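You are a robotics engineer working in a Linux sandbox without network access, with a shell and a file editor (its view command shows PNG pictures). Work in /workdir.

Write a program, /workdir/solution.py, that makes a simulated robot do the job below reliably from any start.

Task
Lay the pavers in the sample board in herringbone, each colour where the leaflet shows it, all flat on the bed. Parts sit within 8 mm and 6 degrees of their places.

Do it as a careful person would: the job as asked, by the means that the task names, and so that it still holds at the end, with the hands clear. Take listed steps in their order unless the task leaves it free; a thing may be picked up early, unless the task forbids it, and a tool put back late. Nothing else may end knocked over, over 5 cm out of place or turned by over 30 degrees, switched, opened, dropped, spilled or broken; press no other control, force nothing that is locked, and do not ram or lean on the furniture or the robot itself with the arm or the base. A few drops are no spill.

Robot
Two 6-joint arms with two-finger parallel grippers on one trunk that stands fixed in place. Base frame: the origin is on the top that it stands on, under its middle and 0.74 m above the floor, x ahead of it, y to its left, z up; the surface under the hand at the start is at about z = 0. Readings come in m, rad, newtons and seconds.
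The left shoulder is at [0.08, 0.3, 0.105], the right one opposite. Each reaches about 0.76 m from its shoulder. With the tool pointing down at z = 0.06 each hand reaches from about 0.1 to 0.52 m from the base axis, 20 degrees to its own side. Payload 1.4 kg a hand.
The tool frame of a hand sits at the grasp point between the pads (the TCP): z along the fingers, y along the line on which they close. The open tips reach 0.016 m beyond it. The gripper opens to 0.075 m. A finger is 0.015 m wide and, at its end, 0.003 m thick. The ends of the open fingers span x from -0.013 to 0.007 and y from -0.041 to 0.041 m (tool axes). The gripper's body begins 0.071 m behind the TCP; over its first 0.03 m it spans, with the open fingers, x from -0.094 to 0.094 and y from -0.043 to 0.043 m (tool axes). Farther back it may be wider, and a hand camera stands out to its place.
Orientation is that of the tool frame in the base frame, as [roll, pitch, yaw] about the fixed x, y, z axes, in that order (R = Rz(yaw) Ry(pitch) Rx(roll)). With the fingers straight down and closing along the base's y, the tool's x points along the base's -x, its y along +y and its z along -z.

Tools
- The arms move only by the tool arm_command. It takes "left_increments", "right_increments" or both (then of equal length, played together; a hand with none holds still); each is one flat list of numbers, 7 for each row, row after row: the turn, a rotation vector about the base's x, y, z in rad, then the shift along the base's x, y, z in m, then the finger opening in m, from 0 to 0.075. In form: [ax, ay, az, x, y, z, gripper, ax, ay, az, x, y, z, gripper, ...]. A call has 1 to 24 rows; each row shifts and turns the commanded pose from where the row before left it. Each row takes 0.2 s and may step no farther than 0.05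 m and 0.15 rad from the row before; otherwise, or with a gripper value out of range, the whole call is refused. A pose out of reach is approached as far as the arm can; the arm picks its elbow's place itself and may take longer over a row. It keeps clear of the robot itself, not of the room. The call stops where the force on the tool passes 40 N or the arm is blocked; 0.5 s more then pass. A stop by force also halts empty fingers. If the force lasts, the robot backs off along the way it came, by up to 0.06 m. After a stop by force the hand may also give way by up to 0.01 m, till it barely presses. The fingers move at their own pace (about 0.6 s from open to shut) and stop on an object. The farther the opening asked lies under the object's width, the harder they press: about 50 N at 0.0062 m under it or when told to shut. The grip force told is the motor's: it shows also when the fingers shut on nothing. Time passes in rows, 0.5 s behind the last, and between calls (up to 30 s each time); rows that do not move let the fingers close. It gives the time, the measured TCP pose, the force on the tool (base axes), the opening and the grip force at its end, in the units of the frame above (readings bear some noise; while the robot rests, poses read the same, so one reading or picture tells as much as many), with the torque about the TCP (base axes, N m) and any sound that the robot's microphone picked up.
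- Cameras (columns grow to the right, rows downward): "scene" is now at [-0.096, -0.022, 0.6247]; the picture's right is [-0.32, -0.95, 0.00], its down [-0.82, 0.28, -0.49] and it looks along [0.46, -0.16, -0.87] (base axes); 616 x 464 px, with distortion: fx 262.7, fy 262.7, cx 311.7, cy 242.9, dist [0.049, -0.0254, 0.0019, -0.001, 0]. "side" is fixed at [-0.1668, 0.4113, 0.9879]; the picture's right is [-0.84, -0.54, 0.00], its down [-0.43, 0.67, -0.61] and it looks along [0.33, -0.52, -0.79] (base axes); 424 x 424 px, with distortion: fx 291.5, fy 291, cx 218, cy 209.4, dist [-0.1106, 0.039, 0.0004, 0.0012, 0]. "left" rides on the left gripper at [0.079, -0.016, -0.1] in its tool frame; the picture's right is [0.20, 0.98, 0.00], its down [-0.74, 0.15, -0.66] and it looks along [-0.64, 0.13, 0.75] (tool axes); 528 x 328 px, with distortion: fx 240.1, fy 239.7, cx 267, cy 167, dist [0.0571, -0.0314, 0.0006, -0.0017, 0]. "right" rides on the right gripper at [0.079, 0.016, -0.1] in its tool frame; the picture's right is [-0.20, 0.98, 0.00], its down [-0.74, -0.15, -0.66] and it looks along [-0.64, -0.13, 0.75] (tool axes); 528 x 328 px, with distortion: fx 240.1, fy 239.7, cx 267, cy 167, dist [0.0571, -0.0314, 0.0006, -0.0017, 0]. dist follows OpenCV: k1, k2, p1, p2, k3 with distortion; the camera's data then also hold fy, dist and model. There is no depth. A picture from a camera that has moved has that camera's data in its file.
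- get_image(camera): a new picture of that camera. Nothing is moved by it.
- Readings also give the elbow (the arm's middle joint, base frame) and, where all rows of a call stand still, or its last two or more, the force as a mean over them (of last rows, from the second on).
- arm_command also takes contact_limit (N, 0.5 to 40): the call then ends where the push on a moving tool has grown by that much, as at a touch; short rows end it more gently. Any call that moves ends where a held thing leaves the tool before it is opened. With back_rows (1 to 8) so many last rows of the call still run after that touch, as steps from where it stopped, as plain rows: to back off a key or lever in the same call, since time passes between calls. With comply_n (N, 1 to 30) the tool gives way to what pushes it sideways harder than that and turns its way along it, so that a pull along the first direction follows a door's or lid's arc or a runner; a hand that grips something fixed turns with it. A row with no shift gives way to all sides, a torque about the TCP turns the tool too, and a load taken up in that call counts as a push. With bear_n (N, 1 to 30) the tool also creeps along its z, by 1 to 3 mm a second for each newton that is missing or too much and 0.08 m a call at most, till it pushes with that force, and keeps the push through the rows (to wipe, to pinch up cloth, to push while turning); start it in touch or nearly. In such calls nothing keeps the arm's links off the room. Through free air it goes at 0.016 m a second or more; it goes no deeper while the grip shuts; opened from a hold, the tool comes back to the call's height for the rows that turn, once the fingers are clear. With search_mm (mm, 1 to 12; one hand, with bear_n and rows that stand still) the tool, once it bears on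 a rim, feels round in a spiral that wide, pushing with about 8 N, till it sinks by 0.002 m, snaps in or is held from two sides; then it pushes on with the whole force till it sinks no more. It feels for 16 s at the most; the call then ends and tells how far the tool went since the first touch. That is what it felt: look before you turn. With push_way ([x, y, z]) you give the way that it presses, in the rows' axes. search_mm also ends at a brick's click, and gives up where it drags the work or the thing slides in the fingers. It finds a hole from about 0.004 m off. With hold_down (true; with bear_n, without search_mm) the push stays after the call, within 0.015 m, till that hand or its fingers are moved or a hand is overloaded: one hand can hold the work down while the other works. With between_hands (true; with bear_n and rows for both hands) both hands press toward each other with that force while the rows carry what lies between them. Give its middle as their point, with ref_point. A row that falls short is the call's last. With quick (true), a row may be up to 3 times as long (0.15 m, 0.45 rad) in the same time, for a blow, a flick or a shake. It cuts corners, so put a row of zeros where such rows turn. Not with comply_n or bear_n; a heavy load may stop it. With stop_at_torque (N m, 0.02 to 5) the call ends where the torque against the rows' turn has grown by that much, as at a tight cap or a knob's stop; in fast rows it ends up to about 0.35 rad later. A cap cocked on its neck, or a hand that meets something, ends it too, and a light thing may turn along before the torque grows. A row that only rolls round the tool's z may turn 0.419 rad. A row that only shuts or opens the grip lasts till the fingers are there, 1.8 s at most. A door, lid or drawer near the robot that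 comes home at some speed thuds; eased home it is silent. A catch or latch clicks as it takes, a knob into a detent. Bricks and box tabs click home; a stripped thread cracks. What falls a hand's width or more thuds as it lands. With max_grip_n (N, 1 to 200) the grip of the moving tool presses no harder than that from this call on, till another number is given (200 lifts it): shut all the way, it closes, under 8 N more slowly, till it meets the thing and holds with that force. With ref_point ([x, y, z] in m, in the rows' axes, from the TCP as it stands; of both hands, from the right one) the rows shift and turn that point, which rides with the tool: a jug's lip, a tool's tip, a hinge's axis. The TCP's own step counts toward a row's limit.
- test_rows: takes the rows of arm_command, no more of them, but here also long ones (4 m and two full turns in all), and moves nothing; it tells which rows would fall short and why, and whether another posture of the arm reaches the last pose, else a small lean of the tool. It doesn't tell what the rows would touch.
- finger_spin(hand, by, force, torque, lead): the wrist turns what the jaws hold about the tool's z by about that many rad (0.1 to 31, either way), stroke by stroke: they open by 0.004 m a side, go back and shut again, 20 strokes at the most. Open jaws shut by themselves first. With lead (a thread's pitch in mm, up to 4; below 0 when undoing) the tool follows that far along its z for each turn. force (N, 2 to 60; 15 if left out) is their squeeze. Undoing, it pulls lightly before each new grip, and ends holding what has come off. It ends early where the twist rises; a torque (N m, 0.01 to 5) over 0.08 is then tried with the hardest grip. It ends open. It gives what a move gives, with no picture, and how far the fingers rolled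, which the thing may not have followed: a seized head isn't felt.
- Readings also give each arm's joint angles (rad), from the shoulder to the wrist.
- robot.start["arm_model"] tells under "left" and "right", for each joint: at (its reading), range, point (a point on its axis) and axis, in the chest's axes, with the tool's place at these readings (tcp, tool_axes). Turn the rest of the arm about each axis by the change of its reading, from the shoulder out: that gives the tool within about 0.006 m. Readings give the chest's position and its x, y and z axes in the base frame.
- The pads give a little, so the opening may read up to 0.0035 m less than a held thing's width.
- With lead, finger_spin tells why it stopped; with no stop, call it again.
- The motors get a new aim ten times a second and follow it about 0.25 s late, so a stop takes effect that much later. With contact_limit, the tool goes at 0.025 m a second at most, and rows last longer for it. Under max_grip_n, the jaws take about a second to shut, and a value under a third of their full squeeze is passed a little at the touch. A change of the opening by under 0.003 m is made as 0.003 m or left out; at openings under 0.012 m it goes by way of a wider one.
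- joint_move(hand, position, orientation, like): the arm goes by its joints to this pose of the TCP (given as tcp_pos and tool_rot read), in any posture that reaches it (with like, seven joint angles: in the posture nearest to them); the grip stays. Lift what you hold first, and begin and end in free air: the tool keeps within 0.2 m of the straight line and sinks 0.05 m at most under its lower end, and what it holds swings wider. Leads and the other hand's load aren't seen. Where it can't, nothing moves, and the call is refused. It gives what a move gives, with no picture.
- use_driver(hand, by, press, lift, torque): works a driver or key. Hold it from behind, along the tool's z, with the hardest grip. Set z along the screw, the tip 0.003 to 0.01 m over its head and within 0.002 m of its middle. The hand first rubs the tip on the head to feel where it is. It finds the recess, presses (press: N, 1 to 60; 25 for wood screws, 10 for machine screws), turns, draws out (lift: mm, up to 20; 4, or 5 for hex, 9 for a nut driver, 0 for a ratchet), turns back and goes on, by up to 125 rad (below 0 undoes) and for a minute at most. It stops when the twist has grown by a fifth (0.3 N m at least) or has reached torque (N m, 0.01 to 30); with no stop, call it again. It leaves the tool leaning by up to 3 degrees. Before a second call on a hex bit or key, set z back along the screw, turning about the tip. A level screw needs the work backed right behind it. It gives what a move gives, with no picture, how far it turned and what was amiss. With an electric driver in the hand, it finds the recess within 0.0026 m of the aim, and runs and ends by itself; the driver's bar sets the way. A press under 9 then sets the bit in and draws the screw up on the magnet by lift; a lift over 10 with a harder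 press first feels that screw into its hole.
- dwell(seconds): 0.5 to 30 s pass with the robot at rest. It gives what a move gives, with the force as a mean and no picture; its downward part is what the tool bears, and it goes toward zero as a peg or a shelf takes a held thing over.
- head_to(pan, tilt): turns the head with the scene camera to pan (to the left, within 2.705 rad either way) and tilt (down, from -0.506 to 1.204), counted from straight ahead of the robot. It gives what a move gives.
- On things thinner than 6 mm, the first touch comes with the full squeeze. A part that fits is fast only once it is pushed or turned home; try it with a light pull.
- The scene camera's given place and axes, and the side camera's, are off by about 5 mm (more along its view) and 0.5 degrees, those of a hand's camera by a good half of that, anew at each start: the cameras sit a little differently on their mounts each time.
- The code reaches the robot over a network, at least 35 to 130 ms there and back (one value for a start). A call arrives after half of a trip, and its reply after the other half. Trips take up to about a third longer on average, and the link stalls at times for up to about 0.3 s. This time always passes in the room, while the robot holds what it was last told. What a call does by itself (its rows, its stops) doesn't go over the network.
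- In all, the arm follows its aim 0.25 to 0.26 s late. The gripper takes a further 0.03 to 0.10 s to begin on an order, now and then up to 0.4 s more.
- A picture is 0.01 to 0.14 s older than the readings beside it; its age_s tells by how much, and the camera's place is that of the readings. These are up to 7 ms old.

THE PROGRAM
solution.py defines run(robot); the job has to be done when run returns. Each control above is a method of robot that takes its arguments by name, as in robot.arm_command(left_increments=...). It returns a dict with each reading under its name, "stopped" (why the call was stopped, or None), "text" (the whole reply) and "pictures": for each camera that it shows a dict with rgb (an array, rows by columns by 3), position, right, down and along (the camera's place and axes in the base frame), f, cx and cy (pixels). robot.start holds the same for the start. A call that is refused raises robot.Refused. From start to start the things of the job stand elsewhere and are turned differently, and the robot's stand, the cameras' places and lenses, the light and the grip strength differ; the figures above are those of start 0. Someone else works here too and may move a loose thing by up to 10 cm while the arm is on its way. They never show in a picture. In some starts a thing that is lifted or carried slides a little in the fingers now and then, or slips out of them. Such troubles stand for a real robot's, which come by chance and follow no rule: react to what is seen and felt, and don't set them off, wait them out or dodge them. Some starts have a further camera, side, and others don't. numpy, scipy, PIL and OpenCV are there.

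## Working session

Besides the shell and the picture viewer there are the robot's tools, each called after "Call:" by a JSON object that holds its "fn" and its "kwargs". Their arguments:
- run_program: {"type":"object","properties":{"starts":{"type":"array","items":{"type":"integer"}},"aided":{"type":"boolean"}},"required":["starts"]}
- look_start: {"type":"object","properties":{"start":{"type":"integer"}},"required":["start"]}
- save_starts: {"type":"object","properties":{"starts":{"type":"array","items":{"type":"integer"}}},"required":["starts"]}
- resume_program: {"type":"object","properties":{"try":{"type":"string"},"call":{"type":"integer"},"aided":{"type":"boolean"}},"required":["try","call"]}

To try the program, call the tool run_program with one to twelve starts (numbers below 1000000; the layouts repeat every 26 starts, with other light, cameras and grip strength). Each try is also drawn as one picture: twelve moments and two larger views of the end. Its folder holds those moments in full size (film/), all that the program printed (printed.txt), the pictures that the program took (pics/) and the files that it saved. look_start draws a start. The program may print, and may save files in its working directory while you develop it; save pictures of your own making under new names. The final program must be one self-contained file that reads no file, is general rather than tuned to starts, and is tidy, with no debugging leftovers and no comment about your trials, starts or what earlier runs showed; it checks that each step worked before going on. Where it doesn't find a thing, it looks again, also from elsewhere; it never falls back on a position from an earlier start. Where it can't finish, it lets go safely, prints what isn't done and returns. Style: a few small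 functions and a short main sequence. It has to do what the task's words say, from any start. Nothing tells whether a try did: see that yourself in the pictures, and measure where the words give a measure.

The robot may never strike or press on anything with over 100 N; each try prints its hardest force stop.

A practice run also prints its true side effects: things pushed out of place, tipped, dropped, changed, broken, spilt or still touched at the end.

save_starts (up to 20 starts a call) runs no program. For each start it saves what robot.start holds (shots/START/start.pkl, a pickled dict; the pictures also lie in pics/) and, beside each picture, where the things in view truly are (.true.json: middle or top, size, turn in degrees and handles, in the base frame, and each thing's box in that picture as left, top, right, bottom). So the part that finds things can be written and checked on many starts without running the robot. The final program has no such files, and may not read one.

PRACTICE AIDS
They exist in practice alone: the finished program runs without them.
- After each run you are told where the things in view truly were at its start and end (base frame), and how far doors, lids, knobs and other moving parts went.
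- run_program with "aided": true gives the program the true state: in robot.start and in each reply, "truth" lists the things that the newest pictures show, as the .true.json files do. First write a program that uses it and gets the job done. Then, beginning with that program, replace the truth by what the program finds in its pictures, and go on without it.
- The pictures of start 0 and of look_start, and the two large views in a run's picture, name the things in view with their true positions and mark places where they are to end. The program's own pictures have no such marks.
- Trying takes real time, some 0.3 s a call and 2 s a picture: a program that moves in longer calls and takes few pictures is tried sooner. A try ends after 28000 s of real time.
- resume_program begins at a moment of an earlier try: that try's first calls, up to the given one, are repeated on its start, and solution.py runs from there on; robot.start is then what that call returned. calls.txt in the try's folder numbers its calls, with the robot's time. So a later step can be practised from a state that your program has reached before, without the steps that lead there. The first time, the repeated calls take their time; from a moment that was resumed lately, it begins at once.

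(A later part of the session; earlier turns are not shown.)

View /tmp/a.png

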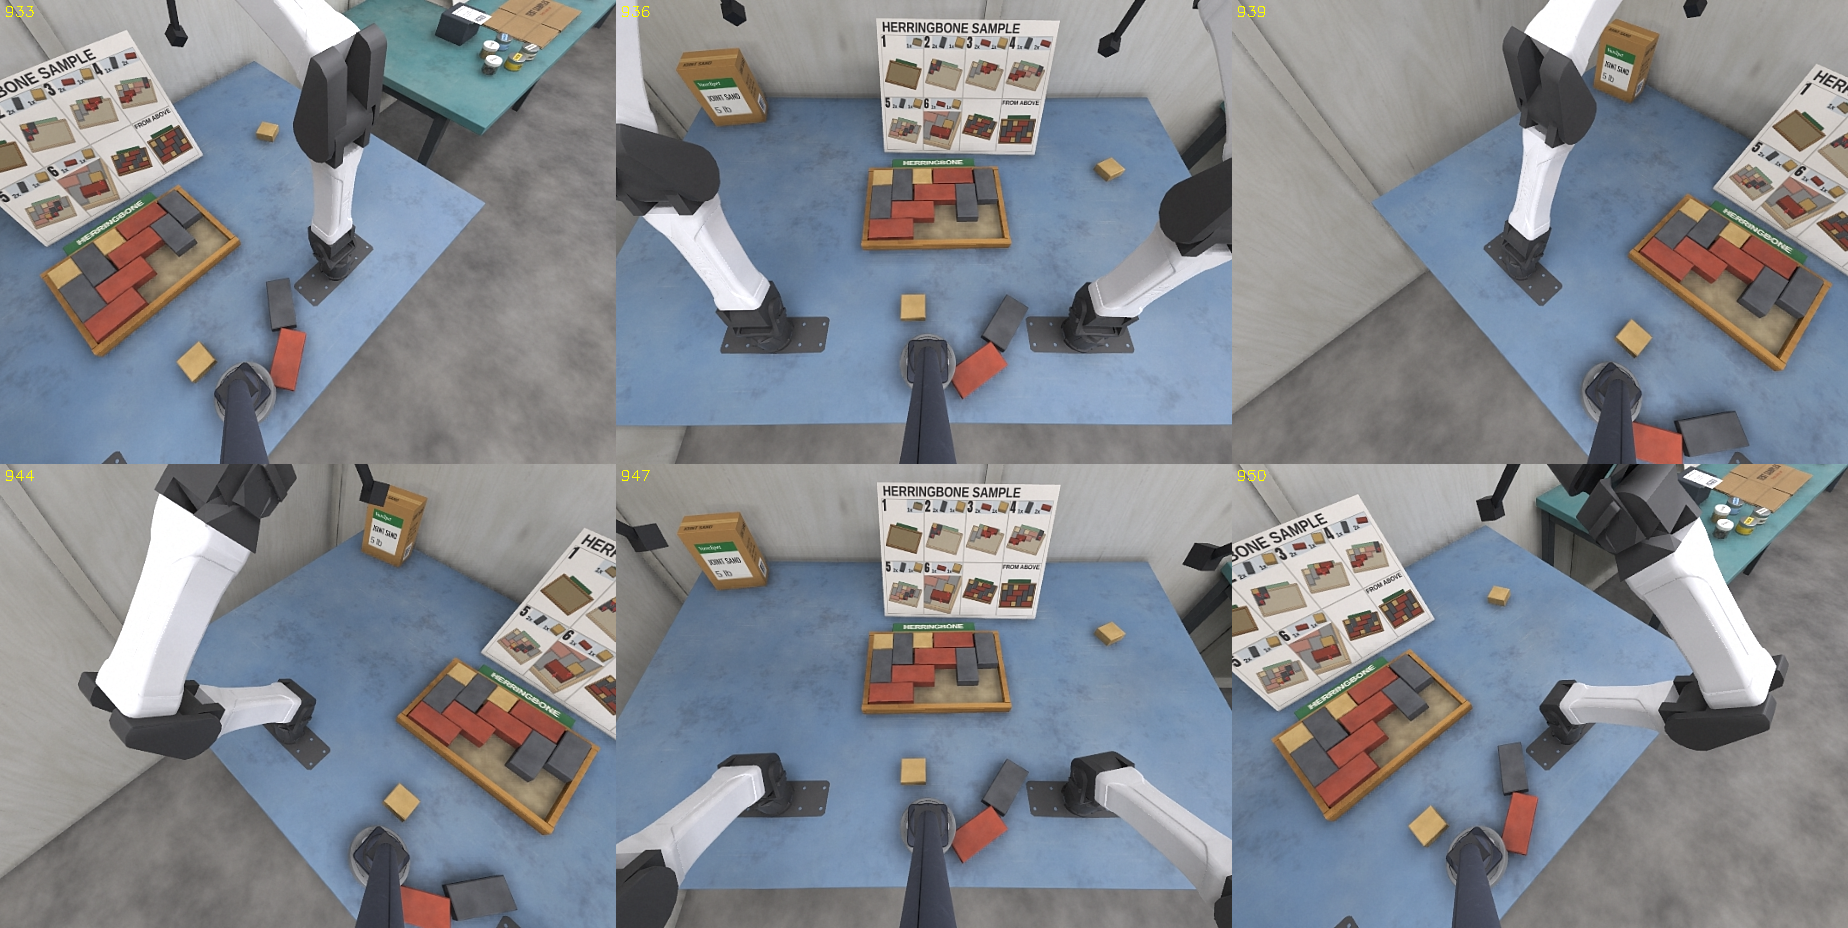

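```bash
cd /workdir; ls; ls dev src; wc -l src/*; cat src/a_base.py src/b_vision.py
```

```text
__pycache__
dev
pics
runs
shots
solution.py
src
start0
dev:
ed.py
exp1.py
exp2.py
exp3.py
exp4.py
exp5.py
exp6.py
exp7.py
exp8.py
exp_common.py
kin.py
lib.py
mk.sh
mont.py
mot.py
pics.py
score.py
solution_013.py
src_013
t1.py
t10.py
t11.py
t12.py
t13.py
t2.py
t3.py
t4.py
t5.py
t6.py
t7.py
t8.py
t9.py
truth.py
u1.py
u2.py
u3.py
v1.py
v10.py
v11.py
v12.py
v13.py
v14.py
v2.py
v3.py
v4.py
v5.py
v6.py
v7.py
v8.py
v9.py
vis.py
w1.py
w2.py
w3.py
w4.py
w5.py
w6.py
w7.py
x1.py
x2.py
x3.py
x4.py
x5.py
x6.py
y1.py
y2.py
y3.py
y4.py

src:
a_base.py
b_vision.py
c_arm.py
d_world.py
e_plan.py
f_steps.py
z_debug.py
   86 src/a_base.py
  327 src/b_vision.py
  280 src/c_arm.py
  110 src/d_world.py
  179 src/e_plan.py
  330 src/f_steps.py
   98 src/z_debug.py
 1410 total
"""Lay the pavers in the sample board in herringbone, in the order of the leaflet.

The head camera finds the board and the pavers. Each paver is gripped by its top edge and steered
by the hand camera, which fits box models to the edges in its pictures. Units: m and rad.
"""
from contextlib import suppress
from itertools import product

import cv2
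import numpy as np
from numpy.linalg import inv, norm
from scipy import ndimage
from scipy.linalg import block_diag
from scipy.spatial import ConvexHull
from scipy.spatial.transform import Rotation

# ---------------------------------------------------------------- the job

WIDTH, THICK, CHAMFER, PITCH = 0.05, 0.025, 0.003, 0.052
LENGTH = {"red": 0.102, "dark": 0.102, "buff": 0.05}
INNER, RIM, RIM_TOP, BED = np.array([0.156, 0.104]), 0.013, 0.026, 0.012
LAID_TOP = BED + THICK

# The leaflet's steps, seen with the board's label on top: colour, column and row of the middle.
# Dark pavers stand upright in that view. The last two numbers move a paver by so many mm to the
# right and up, closer to those before it, which leaves room for the ones that go in between.
PATTERN = [
    ("buff", 0, 0, -0.5, 0.3), ("dark", 0, 1.5, -0.5, 1.3), ("dark", 1, 0.5, -1.7, 0.3),
    ("buff", 2, 0, -2.9, 0.3), ("red", 3.5, 0, -3.5, 0.3), ("red", 2.5, 1, -2.9, 1.3),
    ("dark", 5, 0.5, 0.5, 0.3), ("red", 1.5, 2, -1.7, 2.0), ("red", 0.5, 3, -0.5, 0.7),
    ("dark", 4, 1.5, 1.0, 1.3), ("dark", 3, 2.5, 0.7, 0.7), ("buff", 2, 3, 0.0, 0.7),
    ("buff", 5, 2, 0.3, 1.3), ("red", 4.5, 3, 0.0, 0.7),
]


class GiveUp(Exception):
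    """The job cannot go on."""


class Slipped(Exception):
    """The held paver has left the fingers."""


# ---------------------------------------------------------------- poses (4 x 4 matrices)

def twist(step):
    """The pose of a shift and a rotation vector, six numbers."""
    place = np.eye(4)
    place[:3, 3] = step[:3]
    place[:3, :3] = cv2.Rodrigues(np.array(step[3:], float))[0]
    return place


def untwist(place):
    return np.r_[place[:3, 3], Rotation.from_matrix(place[:3, :3]).as_rotvec()]


def pose(x=0.0, y=0.0, z=0.0, roll=0.0, pitch=0.0, yaw=0.0):
    cr, cp, cy, sr, sp, sy = *np.cos([roll, pitch, yaw]), *np.sin([roll, pitch, yaw])
    return np.array([[cy * cp, cy * sp * sr - sy * cr, cy * sp * cr + sy * sr, x],
                     [sy * cp, sy * sp * sr + cy * cr, sy * sp * cr - cy * sr, y],
                     [-sp, cp * sr, cp * cr, z], [0, 0, 0, 1]])


def apply(place, points):
    return np.asarray(points) @ place[:3, :3].T + place[:3, 3]


def yaw_of(place):
    return np.arctan2(place[1, 0], place[0, 0])


def flat(place, height):
    """The pose of a paver that lies level at this height, over the same spot."""
    return pose(*place[:2, 3], height + THICK / 2, yaw=yaw_of(place))


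def planar(shift, turn):
    """The doubt (the root of a covariance) about the pose of a thing that lies flat."""
    return np.diag([shift, shift, 0, 0, 0, turn])


def spatial(shift, turn):
    return np.diag(np.repeat([shift, turn], 3))


# ---------------------------------------------------------------- things and pictures

# Lightness and two hues (see tones), each less that of the table.
TONES = {"table": (0, 0, 0), "sand": (0.02, 0.41, 0.79), "wood": (-0.04, 0.66, 1.27),
         "green": (-0.2, -0.49, 0.45), "red": (-0.13, 1.19, 1.12), "dark": (-0.13, 0.24, 0.31),
         "buff": (0.06, 0.51, 1.09), "white": (0.28, 0.24, 0.35)}
CORNERS = np.array([[x, y, z] for x in (-1, 1) for y in (-1, 1) for z in (-1, 1)], float)
EDGES = [(i, j) for i in range(8) for j in range(i) if i ^ j in (1, 2, 4)]
SIDE_SHADE, JOINT_SHADE = 0.16, np.array([-0.24, 0.07, 0.09])


def tones(rgb):
    """Colours as lightness and two hues; light and colour cast only add a constant to them."""
    return np.log(rgb + 8) @ np.float32([[0.133, 1.5, 0.75], [0.133, -1.5, 0.75], [0.133, 0, -1.5]])


def sample(image, pixels):
    flat = pixels.reshape(-1, pixels.shape[-2], 2).astype(np.float32)
    found = cv2.remap(image, flat, None, cv2.INTER_LINEAR)
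    return found.reshape(pixels.shape[:-1] + image.shape[2:])


class Thing:
    """A rigid thing made of boxes, each with its middle, half size, colour and side shade."""

    def __init__(self, kind, place, half, boxes):
        self.kind, self.place, self.half, self.boxes = kind, place, np.array(half), boxes
        points, ways = [], []
        for middle, size, _, _ in boxes:
            for a, b in (middle + CORNERS * size)[EDGES,]:
                count = max(int(norm(b - a) / 0.003), 1)
                points += list(a + np.outer(np.arange(count) + 0.5, b - a) / count)
                ways += [(b - a) / count] * count
        self.points, self.ways = np.array(points), np.array(ways)
        self.doubt = planar(0, 0)

    def corners(self):
        return apply(self.place, CORNERS * self.half)


def new_paver(kind, place):
    half = np.array([LENGTH[kind], WIDTH, THICK]) / 2
    body = ([0, 0, -CHAMFER / 2], half - [0, 0, CHAMFER / 2], kind, SIDE_SHADE)
    crown = ([0, 0, half[2] - CHAMFER / 2], [*half[:2] - CHAMFER, CHAMFER / 2], kind, 0)
    return Thing(kind, place, half, [body, crown])


def new_board(place):
    """The board, with its origin on the table under its middle and y toward its label."""
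    (a, b), z = INNER, RIM_TOP / 2
    boxes = [([0, s * (b + RIM / 2), z], [a + RIM, RIM / 2, z], "wood", SIDE_SHADE) for s in (1, -1)]
    boxes += [([s * (a + RIM / 2), 0, z], [RIM / 2, b, z], "wood", SIDE_SHADE) for s in (1, -1)]
    boxes += [([0, 0, BED / 2], [a, b, BED / 2], "sand", 0),
              ([0, b + RIM + 0.0163, 0.0113], [0.11, 0.0163, 0.0113], "green", 0)]
    return Thing("board", place, [a + RIM, b + RIM, RIM_TOP], boxes)


def gap(things, points, axes=2):
    """The least distance from each point to the things, from above or in space; below 0 inside one."""
    return np.min([(abs(apply(inv(thing.place), points) - middle) - size)[..., :axes].max(-1)
                   for thing in things for middle, size, _, _ in thing.boxes], 0)


def ground(things, points):
    """The height of what lies under each point."""
    return np.max([(thing.place[2, 3] + middle[2] + size[2])
                   * (abs(apply(inv(thing.place), points) - middle) < size)[:, :2].all(1)
                   for thing in things for middle, size, _, _ in thing.boxes], 0)


class View:
    """A picture freed of distortion. Its camera sits at mount on a holder that is at place."""

    def __init__(self, picture):
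        self.focal = np.array([picture["f"], picture.get("fy", picture["f"])])
        self.centre = np.array([picture["cx"], picture["cy"]])
        lens = np.vstack([np.c_[np.diag(self.focal), self.centre], [0, 0, 1]])
        size = picture["rgb"].shape[1::-1]
        dist = np.array(picture.get("dist", np.zeros(5)), float)
        source, _ = cv2.initUndistortRectifyMap(lens, dist, None, lens, size, cv2.CV_32FC2)
        self.rgb = cv2.remap(np.float32(picture["rgb"]), source, None, cv2.INTER_CUBIC).clip(0, 255)
        self.usable = np.uint8(((source > 1) & (source < np.subtract(size, 2))).all(2))
        axes = Rotation.from_matrix(np.c_[picture["right"], picture["down"], picture["along"]])
        self.place, self.mount = twist([*picture["position"], *axes.as_rotvec()]), np.eye(4)

    def camera(self):
        return self.place @ self.mount

    def project(self, points):
        local = apply(inv(self.camera()), points)
        return local[..., :2] / np.maximum(local[..., 2:], 0.003) * self.focal + self.centre

    def paint(self, image, points, value):
        """Fill the outline of a convex body in an image of this view's size."""
        cv2.fillConvexPoly(image, cv2.convexHull(np.int32(self.project(points).round())), value)

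    def render(self, scene, pixels):
        """The depth and the tones that the scene would show at these pixels."""
        camera = self.camera()
        rays = np.c_[(pixels - self.centre) / self.focal, np.ones(len(pixels))] @ camera[:3, :3].T
        depth = camera[2, 3] / np.maximum(-rays[:, 2], 1e-3)
        tone, faces = np.zeros_like(rays), np.zeros_like(rays)
        for thing in scene:
            slow, eye = 1 / (rays @ thing.place[:3, :3] + 1e-12), apply(inv(thing.place), camera[:3, 3])
            for middle, size, colour, shade in thing.boxes:
                mid, span = (middle - eye) * slow, size * abs(slow)
                enter = (mid - span).max(1)
                hit = (enter > 0) & (enter < depth) & (enter < (mid + span).min(1))
                face = (np.eye(3)[(mid - span)[hit].argmax(1)] * -np.sign(slow[hit])) @ thing.place[:3, :3].T
                depth[hit], faces[hit] = enter[hit], face * (shade > 0)
                tone[hit] = TONES[colour] - np.outer(1 - abs(face[:, 2]), [shade, 0, 0])
        in_joint = faces.any(1) & (gap(scene, camera[:3, 3] + rays * depth[:, None] + 0.007 * faces, 3) < 0)
        tone[in_joint] = 0.7 * tone[in_joint] + JOINT_SHADE
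        return depth, tone


# ---------------------------------------------------------------- fitting models to edges

def visible_edges(view, scene, things):
    """Points on the things' visible edges: place, owner, pixel, normal, step in tone and trust.
    Shadows shift creases, so these are trusted less than outlines."""
    points = np.vstack([apply(t.place, t.points) for t in things])
    ways = np.vstack([t.ways @ t.place[:3, :3].T for t in things])
    owner = np.repeat(range(len(things)), [len(t.points) for t in things])
    pixels, depth = view.project(points), apply(inv(view.camera()), points)[:, 2]
    along = view.project(points + ways) - pixels
    length = norm(along, axis=1) + 1e-9
    inside = sample(cv2.erode(view.usable, np.ones((7, 7)), borderValue=0), pixels) > 0
    keep = inside & (depth > 0.03) & (np.diff(np.cumsum(length) // 5, prepend=0) > 0)
    normals = along[:, ::-1] * [1, -1] / length[:, None]
    points, owner, pixels, depth, normals = (a[keep] for a in (points, owner, pixels, depth, normals))
    seen, tone = view.render(scene, np.vstack([pixels, pixels + normals, pixels - normals]))
    beyond, steps = seen.reshape(3, -1) - depth, np.subtract(*np.split(tone, 3)[1:])
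    sharp = np.array([t.kind != "board" for t in things])[owner]  # the rim's shading is too soft
    keep = (beyond[0] > -0.0007) & (norm(steps[:, 1:], axis=1) + sharp * abs(steps[:, 0]) > 0.06)
    trust = np.where(beyond.max(0) > 0.025 * depth, 1, 0.3)
    return [a[keep] for a in (points, owner, pixels, normals, steps, trust)]


def edge_scores(view, pixels, normals, steps, reach):
    """Along each normal: how like the expected step the picture is, and where its edges peak."""
    offsets = np.arange(-reach - 2, reach + 2.1, 0.5)
    lines = pixels[:, None] + offsets[:, None] * normals[:, None]
    along = normals[:, None, ::-1] * [-1, 1]
    rgb = np.mean([sample(view.rgb, lines + k * along) for k in (-2, -1, 0, 1, 2)], 0)
    usable, tone = sample(view.usable, lines), tones(rgb)
    found, size = tone[:, 8:] - tone[:, :-8], norm(steps, axis=1)[:, None]
    agree = np.maximum(np.einsum("ntc,nc->nt", found, steps) / size, 0)
    score = np.minimum(agree / (0.6 * size), 1) * (agree / (norm(found, axis=2) + 1e-6)) ** 2
    slope = norm(rgb[:, 5:-1] - rgb[:, 1:-5], axis=2)
    a, b, c = slope[:, :-2], slope[:, 1:-1], slope[:, 2:]
    peak = (b >= a) & (b > c)
    where = offsets[4:-4] + 0.25 * peak * (a - c) / np.minimum(a - 2 * b + c, -1e-6)
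    return score * usable[:, 8:] * usable[:, :-8] * peak, where


def coarse_step(effect, score, reach):
    """Search at random for the step, in units of the doubt, that brings most points onto edges."""
    basis, gain, ways = np.linalg.svd(effect, full_matrices=False)
    basis, ways, gain = (basis * gain)[:, :6], ways[:6], gain[:6] / np.sqrt(len(effect)) + 1e-9
    random = np.random.default_rng(0)
    trials = random.normal(size=(4000, 6)) * 1.3
    for blur in np.geomspace(reach / 6, 1, 6):
        spread = ndimage.maximum_filter1d(score, int(4 * blur) | 1, mode="constant")
        spread = np.pad(ndimage.gaussian_filter1d(spread, blur), ((0, 0), (1, 1)))
        index = (2 * (trials @ basis.T + reach) + 1.5).astype(int).clip(0, spread.shape[1] - 1)
        value = spread[np.arange(len(spread)), index].mean(1) - 0.003 * (trials ** 2).sum(1)
        best = trials[np.argsort(-value)[:60]]
        trials = np.vstack([best, best.repeat(25, 0)
                            + random.normal(size=(1500, 6)) * np.minimum(0.5, 0.5 * blur / gain)])
    return best[0] @ ways


def fine_step(effect, score, where, trust, done):
    """Robust least squares on the edges nearby. Gives the step, its covariance and each point's support."""
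    step = np.zeros_like(done)
    for width in np.geomspace(2, 0.7, 6):
        weight = score * np.exp(-0.5 * ((where - (effect @ step)[:, None]) / width) ** 2)
        weight /= weight.sum(1, keepdims=True) + 0.08
        support, scaled = weight.sum(1), effect.T * trust / (1.5 * width) ** 2
        covariance = inv(scaled * support @ effect + np.eye(len(done)))
        step = covariance @ (scaled @ (weight * where).sum(1) - done)
    return step, covariance, support


def align(view, scene, doubt, reaches=(40, 12, 4, 4)):
    """Move the things in doubt, and the view if it is there too, till their edges meet the picture's,
    and narrow their doubts. Gives for each thing the share of its edges that the picture bears out."""
    things = [mover for mover in doubt if mover is not view]
    first, spread = [mover.place for mover in doubt], block_diag(*doubt.values())
    done = np.zeros(len(spread))
    for reach in reaches:
        points, owner, pixels, normals, steps, trust = visible_edges(view, scene, things)
        if len(points) < 10:
            return dict.fromkeys(things, 0)
        pull = np.stack([((view.project(points + 1e-4 * axis) - pixels) * normals).sum(1) / 1e-4
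                         for axis in np.eye(3)], 1)
        effect = []
        for mover in doubt:
            local = pull @ mover.place[:3, :3]
            sign = -1 if mover is view else (owner == things.index(mover))[:, None]
            effect.append(sign * np.c_[local, np.cross(apply(inv(mover.place), points), local)])
        effect = np.hstack(effect) @ spread
        score, where = edge_scores(view, pixels, normals, steps, reach)
        if reach > 5:
            step = coarse_step(effect, score, reach)
        else:
            step, covariance, support = fine_step(effect, score, where, trust, done)
        done += step
        for mover, place, change in zip(doubt, first, (spread @ done).reshape(-1, 6)):
            mover.place = place @ twist(change)
    for k, mover in enumerate(doubt):
        doubt[mover] = doubt[mover] @ np.linalg.cholesky(covariance[6 * k:6 * k + 6, 6 * k:6 * k + 6])
    return {t: support[owner == k].sum() / max((owner == k).sum(), 10) for k, t in enumerate(things)}


# ---------------------------------------------------------------- finding things on the table

CELL = 0.004
GRID = np.stack(np.meshgrid(np.arange(-0.2, 0.85, CELL), np.arange(-0.95, 0.95, CELL), [0],
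                            indexing="ij"), -1)[:, :, 0]


def colour_masks(view):
    """A mask for each colour, judged against the table, which is the bluest large area."""
    tone = tones(cv2.GaussianBlur(view.rgb, (0, 0), 0.7))
    usable = tone[view.usable > 0]
    table = np.median(usable[usable[:, 2] < np.quantile(usable[:, 2], 0.25)], 0)
    misfit = [norm((tone - table - known) * [0.75, 1, 1], axis=2) for known in TONES.values()]
    nearest = np.argmin(misfit, 0)
    return {name: np.float32(nearest == k) * view.usable for k, name in enumerate(TONES)}


def from_above(view, mask, height):
    return sample(mask, view.project(GRID + [0, 0, height]))


def band(half, yaw, inner, outer):
    """A filter that averages over what lies between two margins around a turned rectangle."""
    count = int((norm(half[:2]) + 0.03) / CELL)
    grid = np.moveaxis(np.mgrid[-count:count + 1, -count:count + 1], 0, -1) * CELL
    beyond = (abs(grid @ pose(yaw=yaw)[:2, :2]) - half[:2]).max(2)
    inside = np.float32((beyond > inner) & (beyond <= outer))
    return inside / inside.sum()


def matches(half, layers, least):
    """Poses (x, y, yaw) of a rectangle where the weighted bands of the layers sum up best."""
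    yaws = np.arange(0, np.pi, np.pi / 24)
    scores = np.array([sum(cv2.filter2D(layer, -1, sum(w * band(half, yaw, a, b) for a, b, w in bands))
                           for layer, bands in layers) for yaw in yaws])
    best, found = scores.max(0), []
    while best.max() > least and len(found) < 8:
        cell = np.unravel_index(best.argmax(), best.shape)
        found.append(pose(*GRID[cell], yaw=yaws[scores[:, cell[0], cell[1]].argmax()]))
        best[norm(GRID - GRID[cell], axis=2) < 1.6 * half[1]] = 0
    return found


def find_board(view, masks):
    """The board in this view, and how well it fits."""
    tan = from_above(view, masks["wood"] + masks["buff"] + masks["sand"], RIM_TOP)
    filled = tan + from_above(view, masks["red"] + masks["dark"], RIM_TOP)
    layers = [(tan, [(-RIM, 0, 0.7), (0.015, 0.03, -0.7)]), (filled, [(-1, 0, 0.3)])]
    for place in matches(INNER + RIM, layers, 0.55)[:1]:
        label = np.mgrid[-0.11:0.11:0.004, 0.12:0.16:0.004, 0.016:0.017].reshape(3, -1).T
        turns = [place, place @ pose(yaw=np.pi)]
        green = [sample(masks["green"], view.project(apply(turn, label))).mean() for turn in turns]
        board = new_board(turns[np.argmax(green)])
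        fit = align(view, [board], {board: planar(0.01, 0.05) + spatial(0.002, 0.005)}, (12, 4, 4))[board]
        if np.ptp(green) > 0.03:
            board.place = pose(*board.place[:2, 3], yaw=yaw_of(board.place))
            return board, fit
    return None, 0


def find_pavers(view, masks, known, doubt):
    """The pavers that lie flat on the table beside the known things, each with how well it fits."""
    table = np.maximum(*(from_above(view, masks["table"], z) for z in (0, THICK)))
    found = []
    for kind in LENGTH:
        mask = masks[kind] + (masks["wood"] + masks["sand"] if kind == "buff" else 0)
        foot = np.minimum(*(from_above(view, mask, z) for z in (0.002, THICK - CHAMFER)))
        layers = [(foot, [(-1, -0.002, 0.8), (0.004, 0.012, -0.6)]), (table, [(0.004, 0.016, 0.2)])]
        for place in matches(np.array([LENGTH[kind], WIDTH]) / 2, layers, 0.55):
            paver = new_paver(kind, flat(place, 0))
            if gap(known, place[:3, 3]) > 0.01 and sample(view.usable, view.project(paver.corners())).all():
                found.append(paver)
    return {paver: align(view, known + found, {paver: doubt}, (4, 4))[paver] for paver in found}


def settle(paver, scene, x, y, yaw):
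    """The pose in which the paver comes to rest on the scene at this spot."""
    sole = np.mgrid[-1:1:21j, -1:1:15j, :1].reshape(3, -1).T * (paver.half - 0.002)
    sole[:, 2] = ground(scene, apply(pose(x, y, yaw=yaw), sole))
    a, b, c, d = max((face for face in ConvexHull([*sole, (0, 0, -1)]).equations if face[2] > 0),
                     key=lambda face: face[3] / face[2])
    return pose(x, y, -d / c, -np.arcsin(b), np.arctan2(a, c), yaw) @ pose(z=THICK / 2)


def find_fallen(view, scene, paver, lowest):
    """Search around the paver's last place, with its middle above lowest, for the resting pose that
    best explains the colours in the view. Gives how well the edges fit there."""
    rough = GRID[norm(GRID - paver.place[:3, 3] * [1, 1, 0], axis=2) < 0.14]
    pixels = view.project(rough + [0, 0, THICK])
    pixels = pixels[sample(view.usable, pixels) > 0]
    if len(pixels) < 300:
        return 0
    depth, expected = view.render(scene, pixels)
    seen = sample(tones(cv2.GaussianBlur(view.rgb, (0, 0), 1)), pixels)
    seen -= np.median(seen - expected, 0)
    unexplained = np.minimum(norm(seen - expected, axis=1), 0.5)

    def gain(spot):
        paver.place = settle(paver, scene, *spot)
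        near, tone = view.render([paver], pixels)
        return (unexplained - np.minimum(norm(seen - tone, axis=1), 0.5)) @ (near < depth) \
            if paver.place[2, 3] > lowest else -np.inf

    random, best = np.random.default_rng(0), [(0, [*paver.place[:2, 3], yaw_of(paver.place)])]
    best = [(gain(spot), spot) for _, spot in best]
    for spread in (0.03, 0.012, 0.006, 0.003, 0.0015):
        spots = [best[k % len(best)][1] + random.normal(size=3) * spread * [1, 1, 18] for k in range(300)]
        best = sorted(best + [(gain(spot), spot) for spot in spots], key=lambda pair: -pair[0])[:15]
    paver.place = settle(paver, scene, *best[0][1])
    tilt = 0.3 * np.arccos(min(paver.place[2, 2], 1))
    return align(view, scene + [paver], {paver: planar(0.002, 0.04) + spatial(tilt / 100, tilt)}, (4, 4))[paver]
```

```bash
cd /workdir; cat src/c_arm.py src/d_world.py
```

```text
# ---------------------------------------------------------------- the arms

UPPER_ARM, FOREARM, FOREARM_BEND, NECK, SHOULDER = 0.264, 0.2522, 0.2402, 0.074, (0.02, 0.105)
DOWN = pose(pitch=np.pi)
WRIST_TO_TOOL = DOWN @ pose(0.044, 0, 0.1663)
LOWEST = np.array([-2.4, -1.0, 0.36, -1.52, -1.5, -2.04])
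HIGHEST = np.array([2.4, 2.0, 2.95, 1.52, 1.5, 2.04])
FRICTION = np.array([6, 14, 12, 10, 10, 10]) * 1e-3  # about how far each joint trails its command
TOLERANCE = np.array([18, 18, 6, 0.6, 0.6, 1.5]) * 1e-3  # of the turn and shift in a short move
# The errors of the readings: offsets of the joints, a shift of the foot, and a rest in the tool
# frame that wanders as the arm moves.
BIAS_DOUBT = np.repeat([0.035, 0.012, 0.003, 0.012], [6, 3, 3, 3])
# Postures; the first joint is counted outward.
PARKED, DRAWN_IN = np.array([0, -0.75, 1.6, 0.3, 0, 0]), np.array([0, 0.24, 1.54, 1.36, 0, 0])
STRETCHED = np.array([0, 0.3, 0.65, 0.8, 0, 0])
INWARD = 0.85  # turned farther than this, an arm may come close to the neck
OPEN, HOVER = 0.075, 0.05

# A finger in the tool frame, y counted from its pad: its tip, the corners of that tip, the tip's
# outline as the hand camera sees it, and the finger's hull. BAR is the gripper's body.
TIP = np.array([-2, 0, 15.5]) * 1e-3
TIP_CORNERS = np.array([(7, 0, 16.5), (-3, 0, 17), (-13, 0, 14)]) * 1e-3
TIP_OUTLINE = np.array([(8.3, 5.3, -14), (8.2, 1.8, 12.2), (8.2, -0.6, 12.2), (-3.5, -0.8, 14.5),
                        (-14, -0.8, 0)]) * 1e-3
FINGER = np.array([(9, 3, 14), (9, -2, 14), (-4, -2, 16), (-45, -2, -50), (9, 26, -52), (9, 26, -90),
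                   (9, 0, -90)]) * 1e-3
BAR = np.array([(x, y, z) for x, z in ((5, -58), (30, -100)) for y in (-60, 60)]) * 1e-3


def tool_at(joints):
    """The tool's pose in the frame of the arm's foot."""
    yaw, shoulder, elbow, wrist, side, roll = joints
    fore, tilt = shoulder + elbow - FOREARM_BEND, shoulder + elbow + wrist - np.pi
    links, angles = np.array([UPPER_ARM, FOREARM, -NECK]), np.array([shoulder, fore, tilt])
    out, up = SHOULDER[0] + links @ np.sin(angles), SHOULDER[1] + links @ np.cos(angles)
    return pose(yaw=yaw) @ pose(out, 0, up, side, tilt) @ pose(yaw=roll) @ WRIST_TO_TOOL


def arm_points(joints):
    """Shoulder, elbow and wrist in the frame of the arm's foot, also for arrays of postures."""
    yaw, shoulder, elbow = joints[..., :1], joints[..., 1:2], joints[..., 2:3]
    links, angles = [0, UPPER_ARM, FOREARM], shoulder + (elbow - FOREARM_BEND) * [0, 0, 1]
    out, up = SHOULDER[0] + (links * np.sin(angles)).cumsum(-1), SHOULDER[1] + (links * np.cos(angles)).cumsum(-1)
    return np.stack([out * np.cos(yaw), out * np.sin(yaw), up], -1)


def joints_at(tool):
    """The inverse of tool_at, also for arrays of poses. Out of reach, the elbow is straight."""
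    x, y, z = np.moveaxis((tool @ inv(WRIST_TO_TOOL))[..., :3, :], (-2, -1), (0, 1))
    yaw = np.arctan2(y[3], x[3])
    x, y = x * np.cos(yaw) + y * np.sin(yaw), y * np.cos(yaw) - x * np.sin(yaw)
    tilt = np.arctan2(x[2], z[2])
    out, up = x[3] + NECK * np.sin(tilt) - SHOULDER[0], z[3] + NECK * np.cos(tilt) - SHOULDER[1]
    cosine = (out ** 2 + up ** 2 - UPPER_ARM ** 2 - FOREARM ** 2) / (2 * UPPER_ARM * FOREARM)
    bend = np.arccos(np.clip(cosine, -1, 1))
    shoulder = np.arctan2(out, up) - np.arctan2(FOREARM * np.sin(bend), UPPER_ARM + FOREARM * np.cos(bend))
    elbow = bend + FOREARM_BEND
    return np.stack([yaw, shoulder, elbow, tilt + np.pi - shoulder - elbow,
                     -np.arcsin(np.clip(y[2], -1, 1)), np.arctan2(y[0], y[1])], -1)


def row_between(a, b):
    """The turn and shift of an arm_command row that leads from one tool pose to another."""
    return np.r_[untwist(b @ inv(a))[3:], b[:3, 3] - a[:3, 3]]


def both_fingers(points, opening):
    return [(points + [0, opening / 2, 0]) * [1, side, 1] for side in (-1, 1)]


def fingertip_shift(view, opening):
    """How far the fingertips lie from where the view, placed at the origin, has them; or None."""
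    grey, shifts = view.rgb.mean(2), np.mgrid[-12:12.1:0.5, -12:12.1:0.5].reshape(2, -1).T
    effects, found = [], []
    for side, outline in zip((-1, 1), both_fingers(TIP_OUTLINE, opening)):
        corners, pixels, outward = view.project(outline), [], []
        for a, b in zip(corners, corners[1:]):
            count = max(int(norm(b - a) / 1.5), 2)
            pixels += list(a + np.outer(np.arange(count) + 0.5, b - a) / count)
            outward += [(b - a)[::-1] * [-side, side] / norm(b - a)] * count
        pixels = pixels + shifts[:, None]
        contrast = np.tanh((sample(grey, pixels + outward) - sample(grey, pixels - outward)) / 25).mean(1)
        if contrast.max() < 0.35:
            return None
        found += list(np.average(shifts, 0, np.maximum(contrast - 0.9 * contrast.max(), 0)))
        effects += list((view.project(outline[1] + np.eye(3) * 1e-3) - corners[1]).T * 1e3)
    shift = np.linalg.lstsq(effects, found, rcond=None)[0]
    return shift if norm(effects @ shift - found) < 2 else None


class Arm:
    """An arm with its hand camera. It learns from its pictures where its tool truly is."""

    def __init__(self, robot, side):
        self.robot, self.side, self.outward = robot, side, 1 if side == "left" else -1
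        self.foot = pose(*np.add(robot.start["arm_model"][side]["point"][0], robot.start["chest position"])[:2])
        self.read(robot.start)
        self.command, self.grip = self.joints, OPEN
        self.sag, self.roughness, self.heading = np.zeros(6), np.ones(6), np.zeros(6)
        self.bias, self.covariance = np.zeros(len(BIAS_DOUBT)), np.diag(BIAS_DOUBT ** 2)
        self.mount = inv(self.place()) @ View(robot.start["pictures"][side]).place
        self.tip_shifts, self.partner = [], None
        self.held, self.hold = None, None  # the paver in the fingers and its pose in the tool frame

    def read(self, reply):
        tool = pose(*reply[self.side + "_tcp_pos"], *reply[self.side + "_tool_rot"])
        self.joints, self.opening = joints_at(inv(self.foot) @ tool), reply[self.side + "_opening"]

    def place(self, change=0):
        """The tool's true pose, as far as it is known."""
        bias = self.bias + change
        return pose(*bias[6:9]) @ self.foot @ tool_at(self.joints + bias[:6]) @ twist(bias[9:])

    def joints_for(self, place):
        return joints_at(inv(pose(*self.bias[6:9]) @ self.foot) @ place @ inv(twist(self.bias[9:]))) - self.bias[:6]

    def rows(self, commands):
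        tools = [tool_at(joints) for joints in [self.command, *commands]]
        return np.array([row_between(a, b) for a, b in zip(tools, tools[1:])])

    def send(self, control, rows):
        return control(**{self.side + "_increments": np.c_[rows, [self.grip] * len(rows)].ravel().tolist()})

    def play(self, commands):
        """Send joint commands as rows, long ones in parts. False if the arm was stopped or fell short."""
        before, rows = self.joints, self.rows(commands)
        parts = np.int32(np.maximum(norm(rows[:, :3], axis=1) / 0.148, norm(rows[:, 3:], axis=1) / 0.048)) + 1
        rows = np.repeat(rows / parts[:, None], parts, 0)
        for first in range(0, len(rows), 24):
            reply = self.send(self.robot.arm_command, rows[first:first + 24])
            done = not reply["stopped"] and not any("out of reach" in key for key in reply)
            if not done:
                break
        self.read(reply)
        self.forget(0.08 + 1.5 * norm(self.joints - before))
        if reply["stopped"]:  # that resets the commands of both arms
            self.partner.read(reply)
            self.command, self.partner.command = self.joints, self.partner.joints
        elif done:
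            self.command = commands[-1]
            self.note_lag(self.joints - before)
        else:
            self.command = self.joints + self.sag
        if self.held and not self.holding():
            raise Slipped
        return done

    def friction(self):
        """The shoulder's friction grows with its load."""
        return self.roughness * FRICTION * [1, 1 + 1.2 * np.sin(max(self.joints[1], 0)), 1, 1, 1, 1]

    def note_lag(self, step):
        """Learn each joint's sag and friction from how far it trails its command after this step."""
        lag, moved = self.command - self.joints - self.sag, abs(step) > 0.005
        way = np.where(moved, np.sign(step), np.sign(lag) * (abs(lag) > self.friction()))
        turned = (way * self.heading < 0) & (norm(step) < 0.4)
        self.roughness = np.clip(self.roughness * (1 + 0.3 * turned * (way * lag / self.friction() - 1)), 0.6, 1.8)
        self.sag = np.clip(self.sag + abs(way) * lag - way * self.friction(), -0.06, 0.06)
        self.heading = np.where(moved, way, self.heading)

    def move(self, goal, pace=0.035):
        """Go to these joint angles at so many m a row, leading each joint by its sag and friction."""
        way = np.sign(goal - self.joints) * (abs(goal - self.joints) > 1e-4)
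        lead = np.where(way == 0, self.command - self.joints, self.sag + way * self.friction())
        tools = [tool_at(joints) for joints in np.linspace(self.joints, goal, 9)]
        rows = np.array([row_between(a, b) for a, b in zip(tools, tools[1:])])
        count = 8 * max(norm(rows[:, :3], axis=1).max() / 4, norm(rows[:, 3:], axis=1).max()) / pace
        commands = np.linspace(self.joints, goal, int(count) + 2) + lead
        return self.play(np.clip([*commands, commands[-1]], LOWEST, HIGHEST))

    def best_step(self, goal):
        """A step to these joint angles that leaves out joints which would add more scatter than they mend."""
        point = self.hold @ pose(z=-THICK / 2) if self.held else pose(*TIP)
        effect = np.array([row_between(self.place() @ point, self.place(step) @ point) / TOLERANCE
                           for step in np.eye(6, len(self.bias)) * 1e-4]).T / 1e-4
        wanted, options = effect @ (goal - self.joints), []
        for used in product((0, 1), repeat=6):
            step = np.linalg.lstsq(effect * used, wanted, rcond=1e-6)[0] * used
            scatter = np.where(step * self.heading < 0, 0.35 * self.friction(), 0.001) * used
            options.append((norm(effect @ step - wanted) ** 2 + norm(effect * scatter) ** 2, step))
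        return min(options, key=lambda option: option[0])[1]

    def go(self, place, pace=0.01):
        """A short move. Where the shoulder or the elbow turns back, a small step first takes up their slack."""
        goal = self.joints_for(place)
        if (goal < LOWEST + 0.02).any() or (goal > HIGHEST - 0.02).any():
            return False
        step = self.best_step(goal)
        if (step * self.heading < 0)[1:3].any() and abs(step[1:3]).max() > 0.04:
            if not self.move(self.joints + step * 0.025 / abs(step[1:3]).max(), pace):
                return False
            step = self.best_step(goal)
        return self.move(self.joints + step, pace)

    def route(self, goal):
        """Postures on the way to the goal. The arm swings round drawn in, and keeps its shape near the neck."""
        ways = []
        for joints in (self.joints, goal):
            yaw = self.outward * max(self.outward * joints[0], -INWARD)
            raised = [np.r_[yaw, joints[1] - 0.12, joints[2:]]] if abs(yaw - joints[0]) > 0.1 else []
            ways.append([*raised, np.r_[yaw, DRAWN_IN[1:5], joints[5]]])
        return [*ways[0], *ways[1][::-1], goal]

    def travel(self, place):
        """A long move, from above one place to above another."""
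        return all(self.move(joints) or self.move(joints)
                   for joints in self.route(self.joints_for(pose(z=HOVER) @ place)))

    def can_reach(self, place):
        """Ask the robot whether its own body leaves room to travel there, and some more to steer."""
        stops = [self.joints, *self.route(self.joints_for(pose(z=HOVER) @ place))]
        path = [joints for a, b in zip(stops, stops[1:]) for joints in np.linspace(a, b, 5)[1:]]
        around = [self.joints_for(pose(x, y, -0.003) @ place) for x, y in 0.005 * CORNERS[::2, :2]]
        rows = self.rows(np.clip([*path, *around], LOWEST, HIGHEST))
        return not any("fall short" in key for key in self.send(self.robot.test_rows, rows))

    def park(self, posture):
        """Bring the arm to a posture, by way of drawing it in if it is low."""
        goal = posture * [self.outward, 1, 1, 1, 1, 1]
        if self.place()[2, 3] < 0.2:
            for joints in self.route(goal)[:-2]:
                self.move(joints)
        if abs(self.joints - goal).max() > 0.15:
            self.move(goal)

    def set_grip(self, opening):
        self.grip = opening
        self.play([self.command])
        self.forget(0.3)

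    def tip(self):
        """The point between the fingertips, at the height of their lowest corner."""
        corners = apply(self.place(), both_fingers(TIP_CORNERS, self.opening))
        return np.r_[apply(self.place(), TIP)[:2], corners[..., 2].min()]

    def lift(self):
        """Straight up, till the fingertips hover; a second time, since the sag changes with the load."""
        goal = pose(z=max(HOVER + THICK - self.tip()[2], 0.01)) @ self.place()
        for _ in range(2):
            self.move(np.clip(self.joints_for(goal), LOWEST, HIGHEST), 0.01)

    def holding(self):
        return abs(self.opening - WIDTH) < 0.006

    def picture(self):
        """A view from the hand camera with the fingers masked."""
        view = View(self.robot.get_image(camera=self.side)["pictures"][self.side])
        view.place, view.mount = np.eye(4), self.mount
        if self.opening > 0.07 and len(self.tip_shifts) < 9:
            shift = fingertip_shift(view, self.opening)
            self.tip_shifts += [] if shift is None else [shift]
        if self.tip_shifts:
            view.mount = pose(*-np.median(self.tip_shifts, 0)) @ self.mount
        for part in [*both_fingers(FINGER, self.opening), BAR]:
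            view.paint(view.usable, part, 0)
        view.place = self.place()
        return view

    def doubt(self):
        """The doubt about the tool's pose, and the covariance of the bias with that pose."""
        back = inv(self.place())
        effect = np.array([untwist(back @ self.place(step)) for step in np.eye(len(self.bias)) * 1e-4]).T / 1e-4
        return np.linalg.cholesky(effect @ self.covariance @ effect.T), self.covariance @ effect.T

    def learn(self, seen, doubt):
        """A Kalman filter's step: the tool was seen at this pose, and this doubt is left."""
        before, link = self.doubt()
        gain = link @ inv(before @ before.T)
        self.covariance -= gain @ (before @ before.T - doubt @ doubt.T) @ gain.T
        self.bias += gain @ untwist(inv(self.place()) @ seen)
        self.bias[9:] += untwist(inv(self.place()) @ seen)

    def forget(self, share):
        """Let the bias wander by this share of its doubt; its lasting parts do so far less."""
        share = min(share, 1) * np.repeat([0.1, 1], [9, 6])
        keep = np.sqrt(1 - share ** 2)
        self.bias *= keep
        self.covariance = self.covariance * np.outer(keep, keep) + np.diag((share * BIAS_DOUBT) ** 2)


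# ---------------------------------------------------------------- what stands where

HEAD_PANS, HEAD_TILT = (0.8, 0, -0.8), 1.05
SURE_FIT = 0.68


class World:
    """The robot, and all that it knows of the table."""

    def __init__(self, robot):
        self.robot = robot
        self.arms = [Arm(robot, side) for side in ("left", "right")]
        self.arms[0].partner, self.arms[1].partner = self.arms[::-1]
        self.board, self.laid, self.loose = None, [], []
        self.clear = np.zeros(GRID.shape[:2], bool)  # where nothing tall stands
        self.blocked = None  # how deep each cell lies in what is not clear
        self.setbacks = []  # tool poses at which something went wrong

    def scene(self):
        return [self.board, *self.laid, *self.loose]

    def others(self, paver):
        return [thing for thing in self.scene() if thing is not paver]

    def of_kind(self, kind):
        """The loose pavers of a kind; those that lie on something have to go first."""
        pavers = [paver for paver in self.loose if paver.kind == kind]
        return [paver for paver in pavers if paver.place[2, 3] > THICK / 2 + 0.002] or pavers


def head_views(world):
    """Pictures of the whole table, with the arms in two postures so that they hide nothing."""
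    for posture in (STRETCHED, PARKED):
        for arm in world.arms:
            arm.park(posture)
        for pan in HEAD_PANS[::1 if posture is PARKED else -1]:
            world.robot.head_to(pan=pan, tilt=HEAD_TILT)
            world.robot.dwell(seconds=0.5)
            yield View(world.robot.get_image(camera="scene")["pictures"]["scene"])


def hand_views(world):
    """Pictures from close above the table, as each hand sweeps round and back."""
    for arm in world.arms:
        arm.partner.park(PARKED)
        yaws = [yaw for yaw in np.arange(-0.8, 1.7, 0.4)
                if blocked_depth(world, apply(arm.foot @ pose(yaw=arm.outward * yaw), [0.3, 0, 0])) < 0.05]
        arm.grip = OPEN
        for yaw, roll in [*product(yaws, [1.4]), *product(yaws[::-1], [-1.4])]:
            arm.park(DRAWN_IN + [yaw, 0, 0, 0, 0, roll])
            yield arm.picture()


def place_board(world, views):
    """Take the board from the view that shows it best, unless it is still where it was."""
    board, fit = max((find_board(view, masks) for view, masks in views), key=lambda pair: pair[1])
    if fit > SURE_FIT and (not world.board or norm(board.corners() - world.board.corners(), axis=1).max() > 0.025):
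        for paver in world.laid:
            paver.place = board.place @ inv(world.board.place) @ paver.place
        world.board = board


def add_loose(world, pavers):
    """Take in those of the pavers that are not known yet."""
    for paver in pavers:
        if gap(world.scene(), paver.place[:3, 3]) > 0.005 or paver.place[2, 3] > THICK / 2 + 0.002:
            world.loose.append(paver)


def survey(world):
    """Find the board, the loose pavers and the free part of the table afresh; hidden pavers stay as they were."""
    for _ in range(3):
        views = [(view, colour_masks(view)) for view in head_views(world)]
        place_board(world, views)
        if world.board:
            break
    else:
        raise GiveUp("the board is not to be seen")
    known, fits, hidden = [world.board, *world.laid], {}, world.loose
    for view, masks in views:
        found = {p: fit for p, fit in find_pavers(view, masks, known, planar(0.005, 0.1)).items() if fit > SURE_FIT}
        if found:
            align(view, [*known, *found], {view: spatial(0.005, 0.01), **dict.fromkeys(found, planar(0.05, 0.1))}, (4, 4, 4))
        hidden = [p for p in hidden if sample(masks["table"], view.project(p.place[None, :3, 3])) < 0.5]
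        for paver in found:
            view.paint(masks["table"], apply(paver.place, CORNERS * (paver.half + 0.006)), 1)
        world.clear |= from_above(view, masks["table"], 0) > 0.5
        fits.update(found)
    world.loose = []
    add_loose(world, [*sorted(fits, key=fits.get, reverse=True), *hidden])
    world.clear |= gap(world.scene(), GRID) < 0.012
    world.blocked = np.float32(ndimage.distance_transform_edt(~world.clear) * CELL)


def search(world, kind):
    """Look for a paver of this kind from the hands."""
    for view in hand_views(world):
        fits = find_pavers(view, colour_masks(view), world.scene(), planar(0.005, 0.1) + spatial(0.004, 0.03))
        for paver in fits:
            paver.place = flat(paver.place, 0)
        add_loose(world, [paver for paver in fits if fits[paver] > SURE_FIT])
        if world.of_kind(kind):
            return


def blocked_depth(world, points):
    cells = ((points[..., :2] - GRID[0, 0, :2]) / CELL).round().astype(int).clip(0, np.subtract(GRID.shape[:2], 1))
    return world.blocked[cells[..., 0], cells[..., 1]]
```

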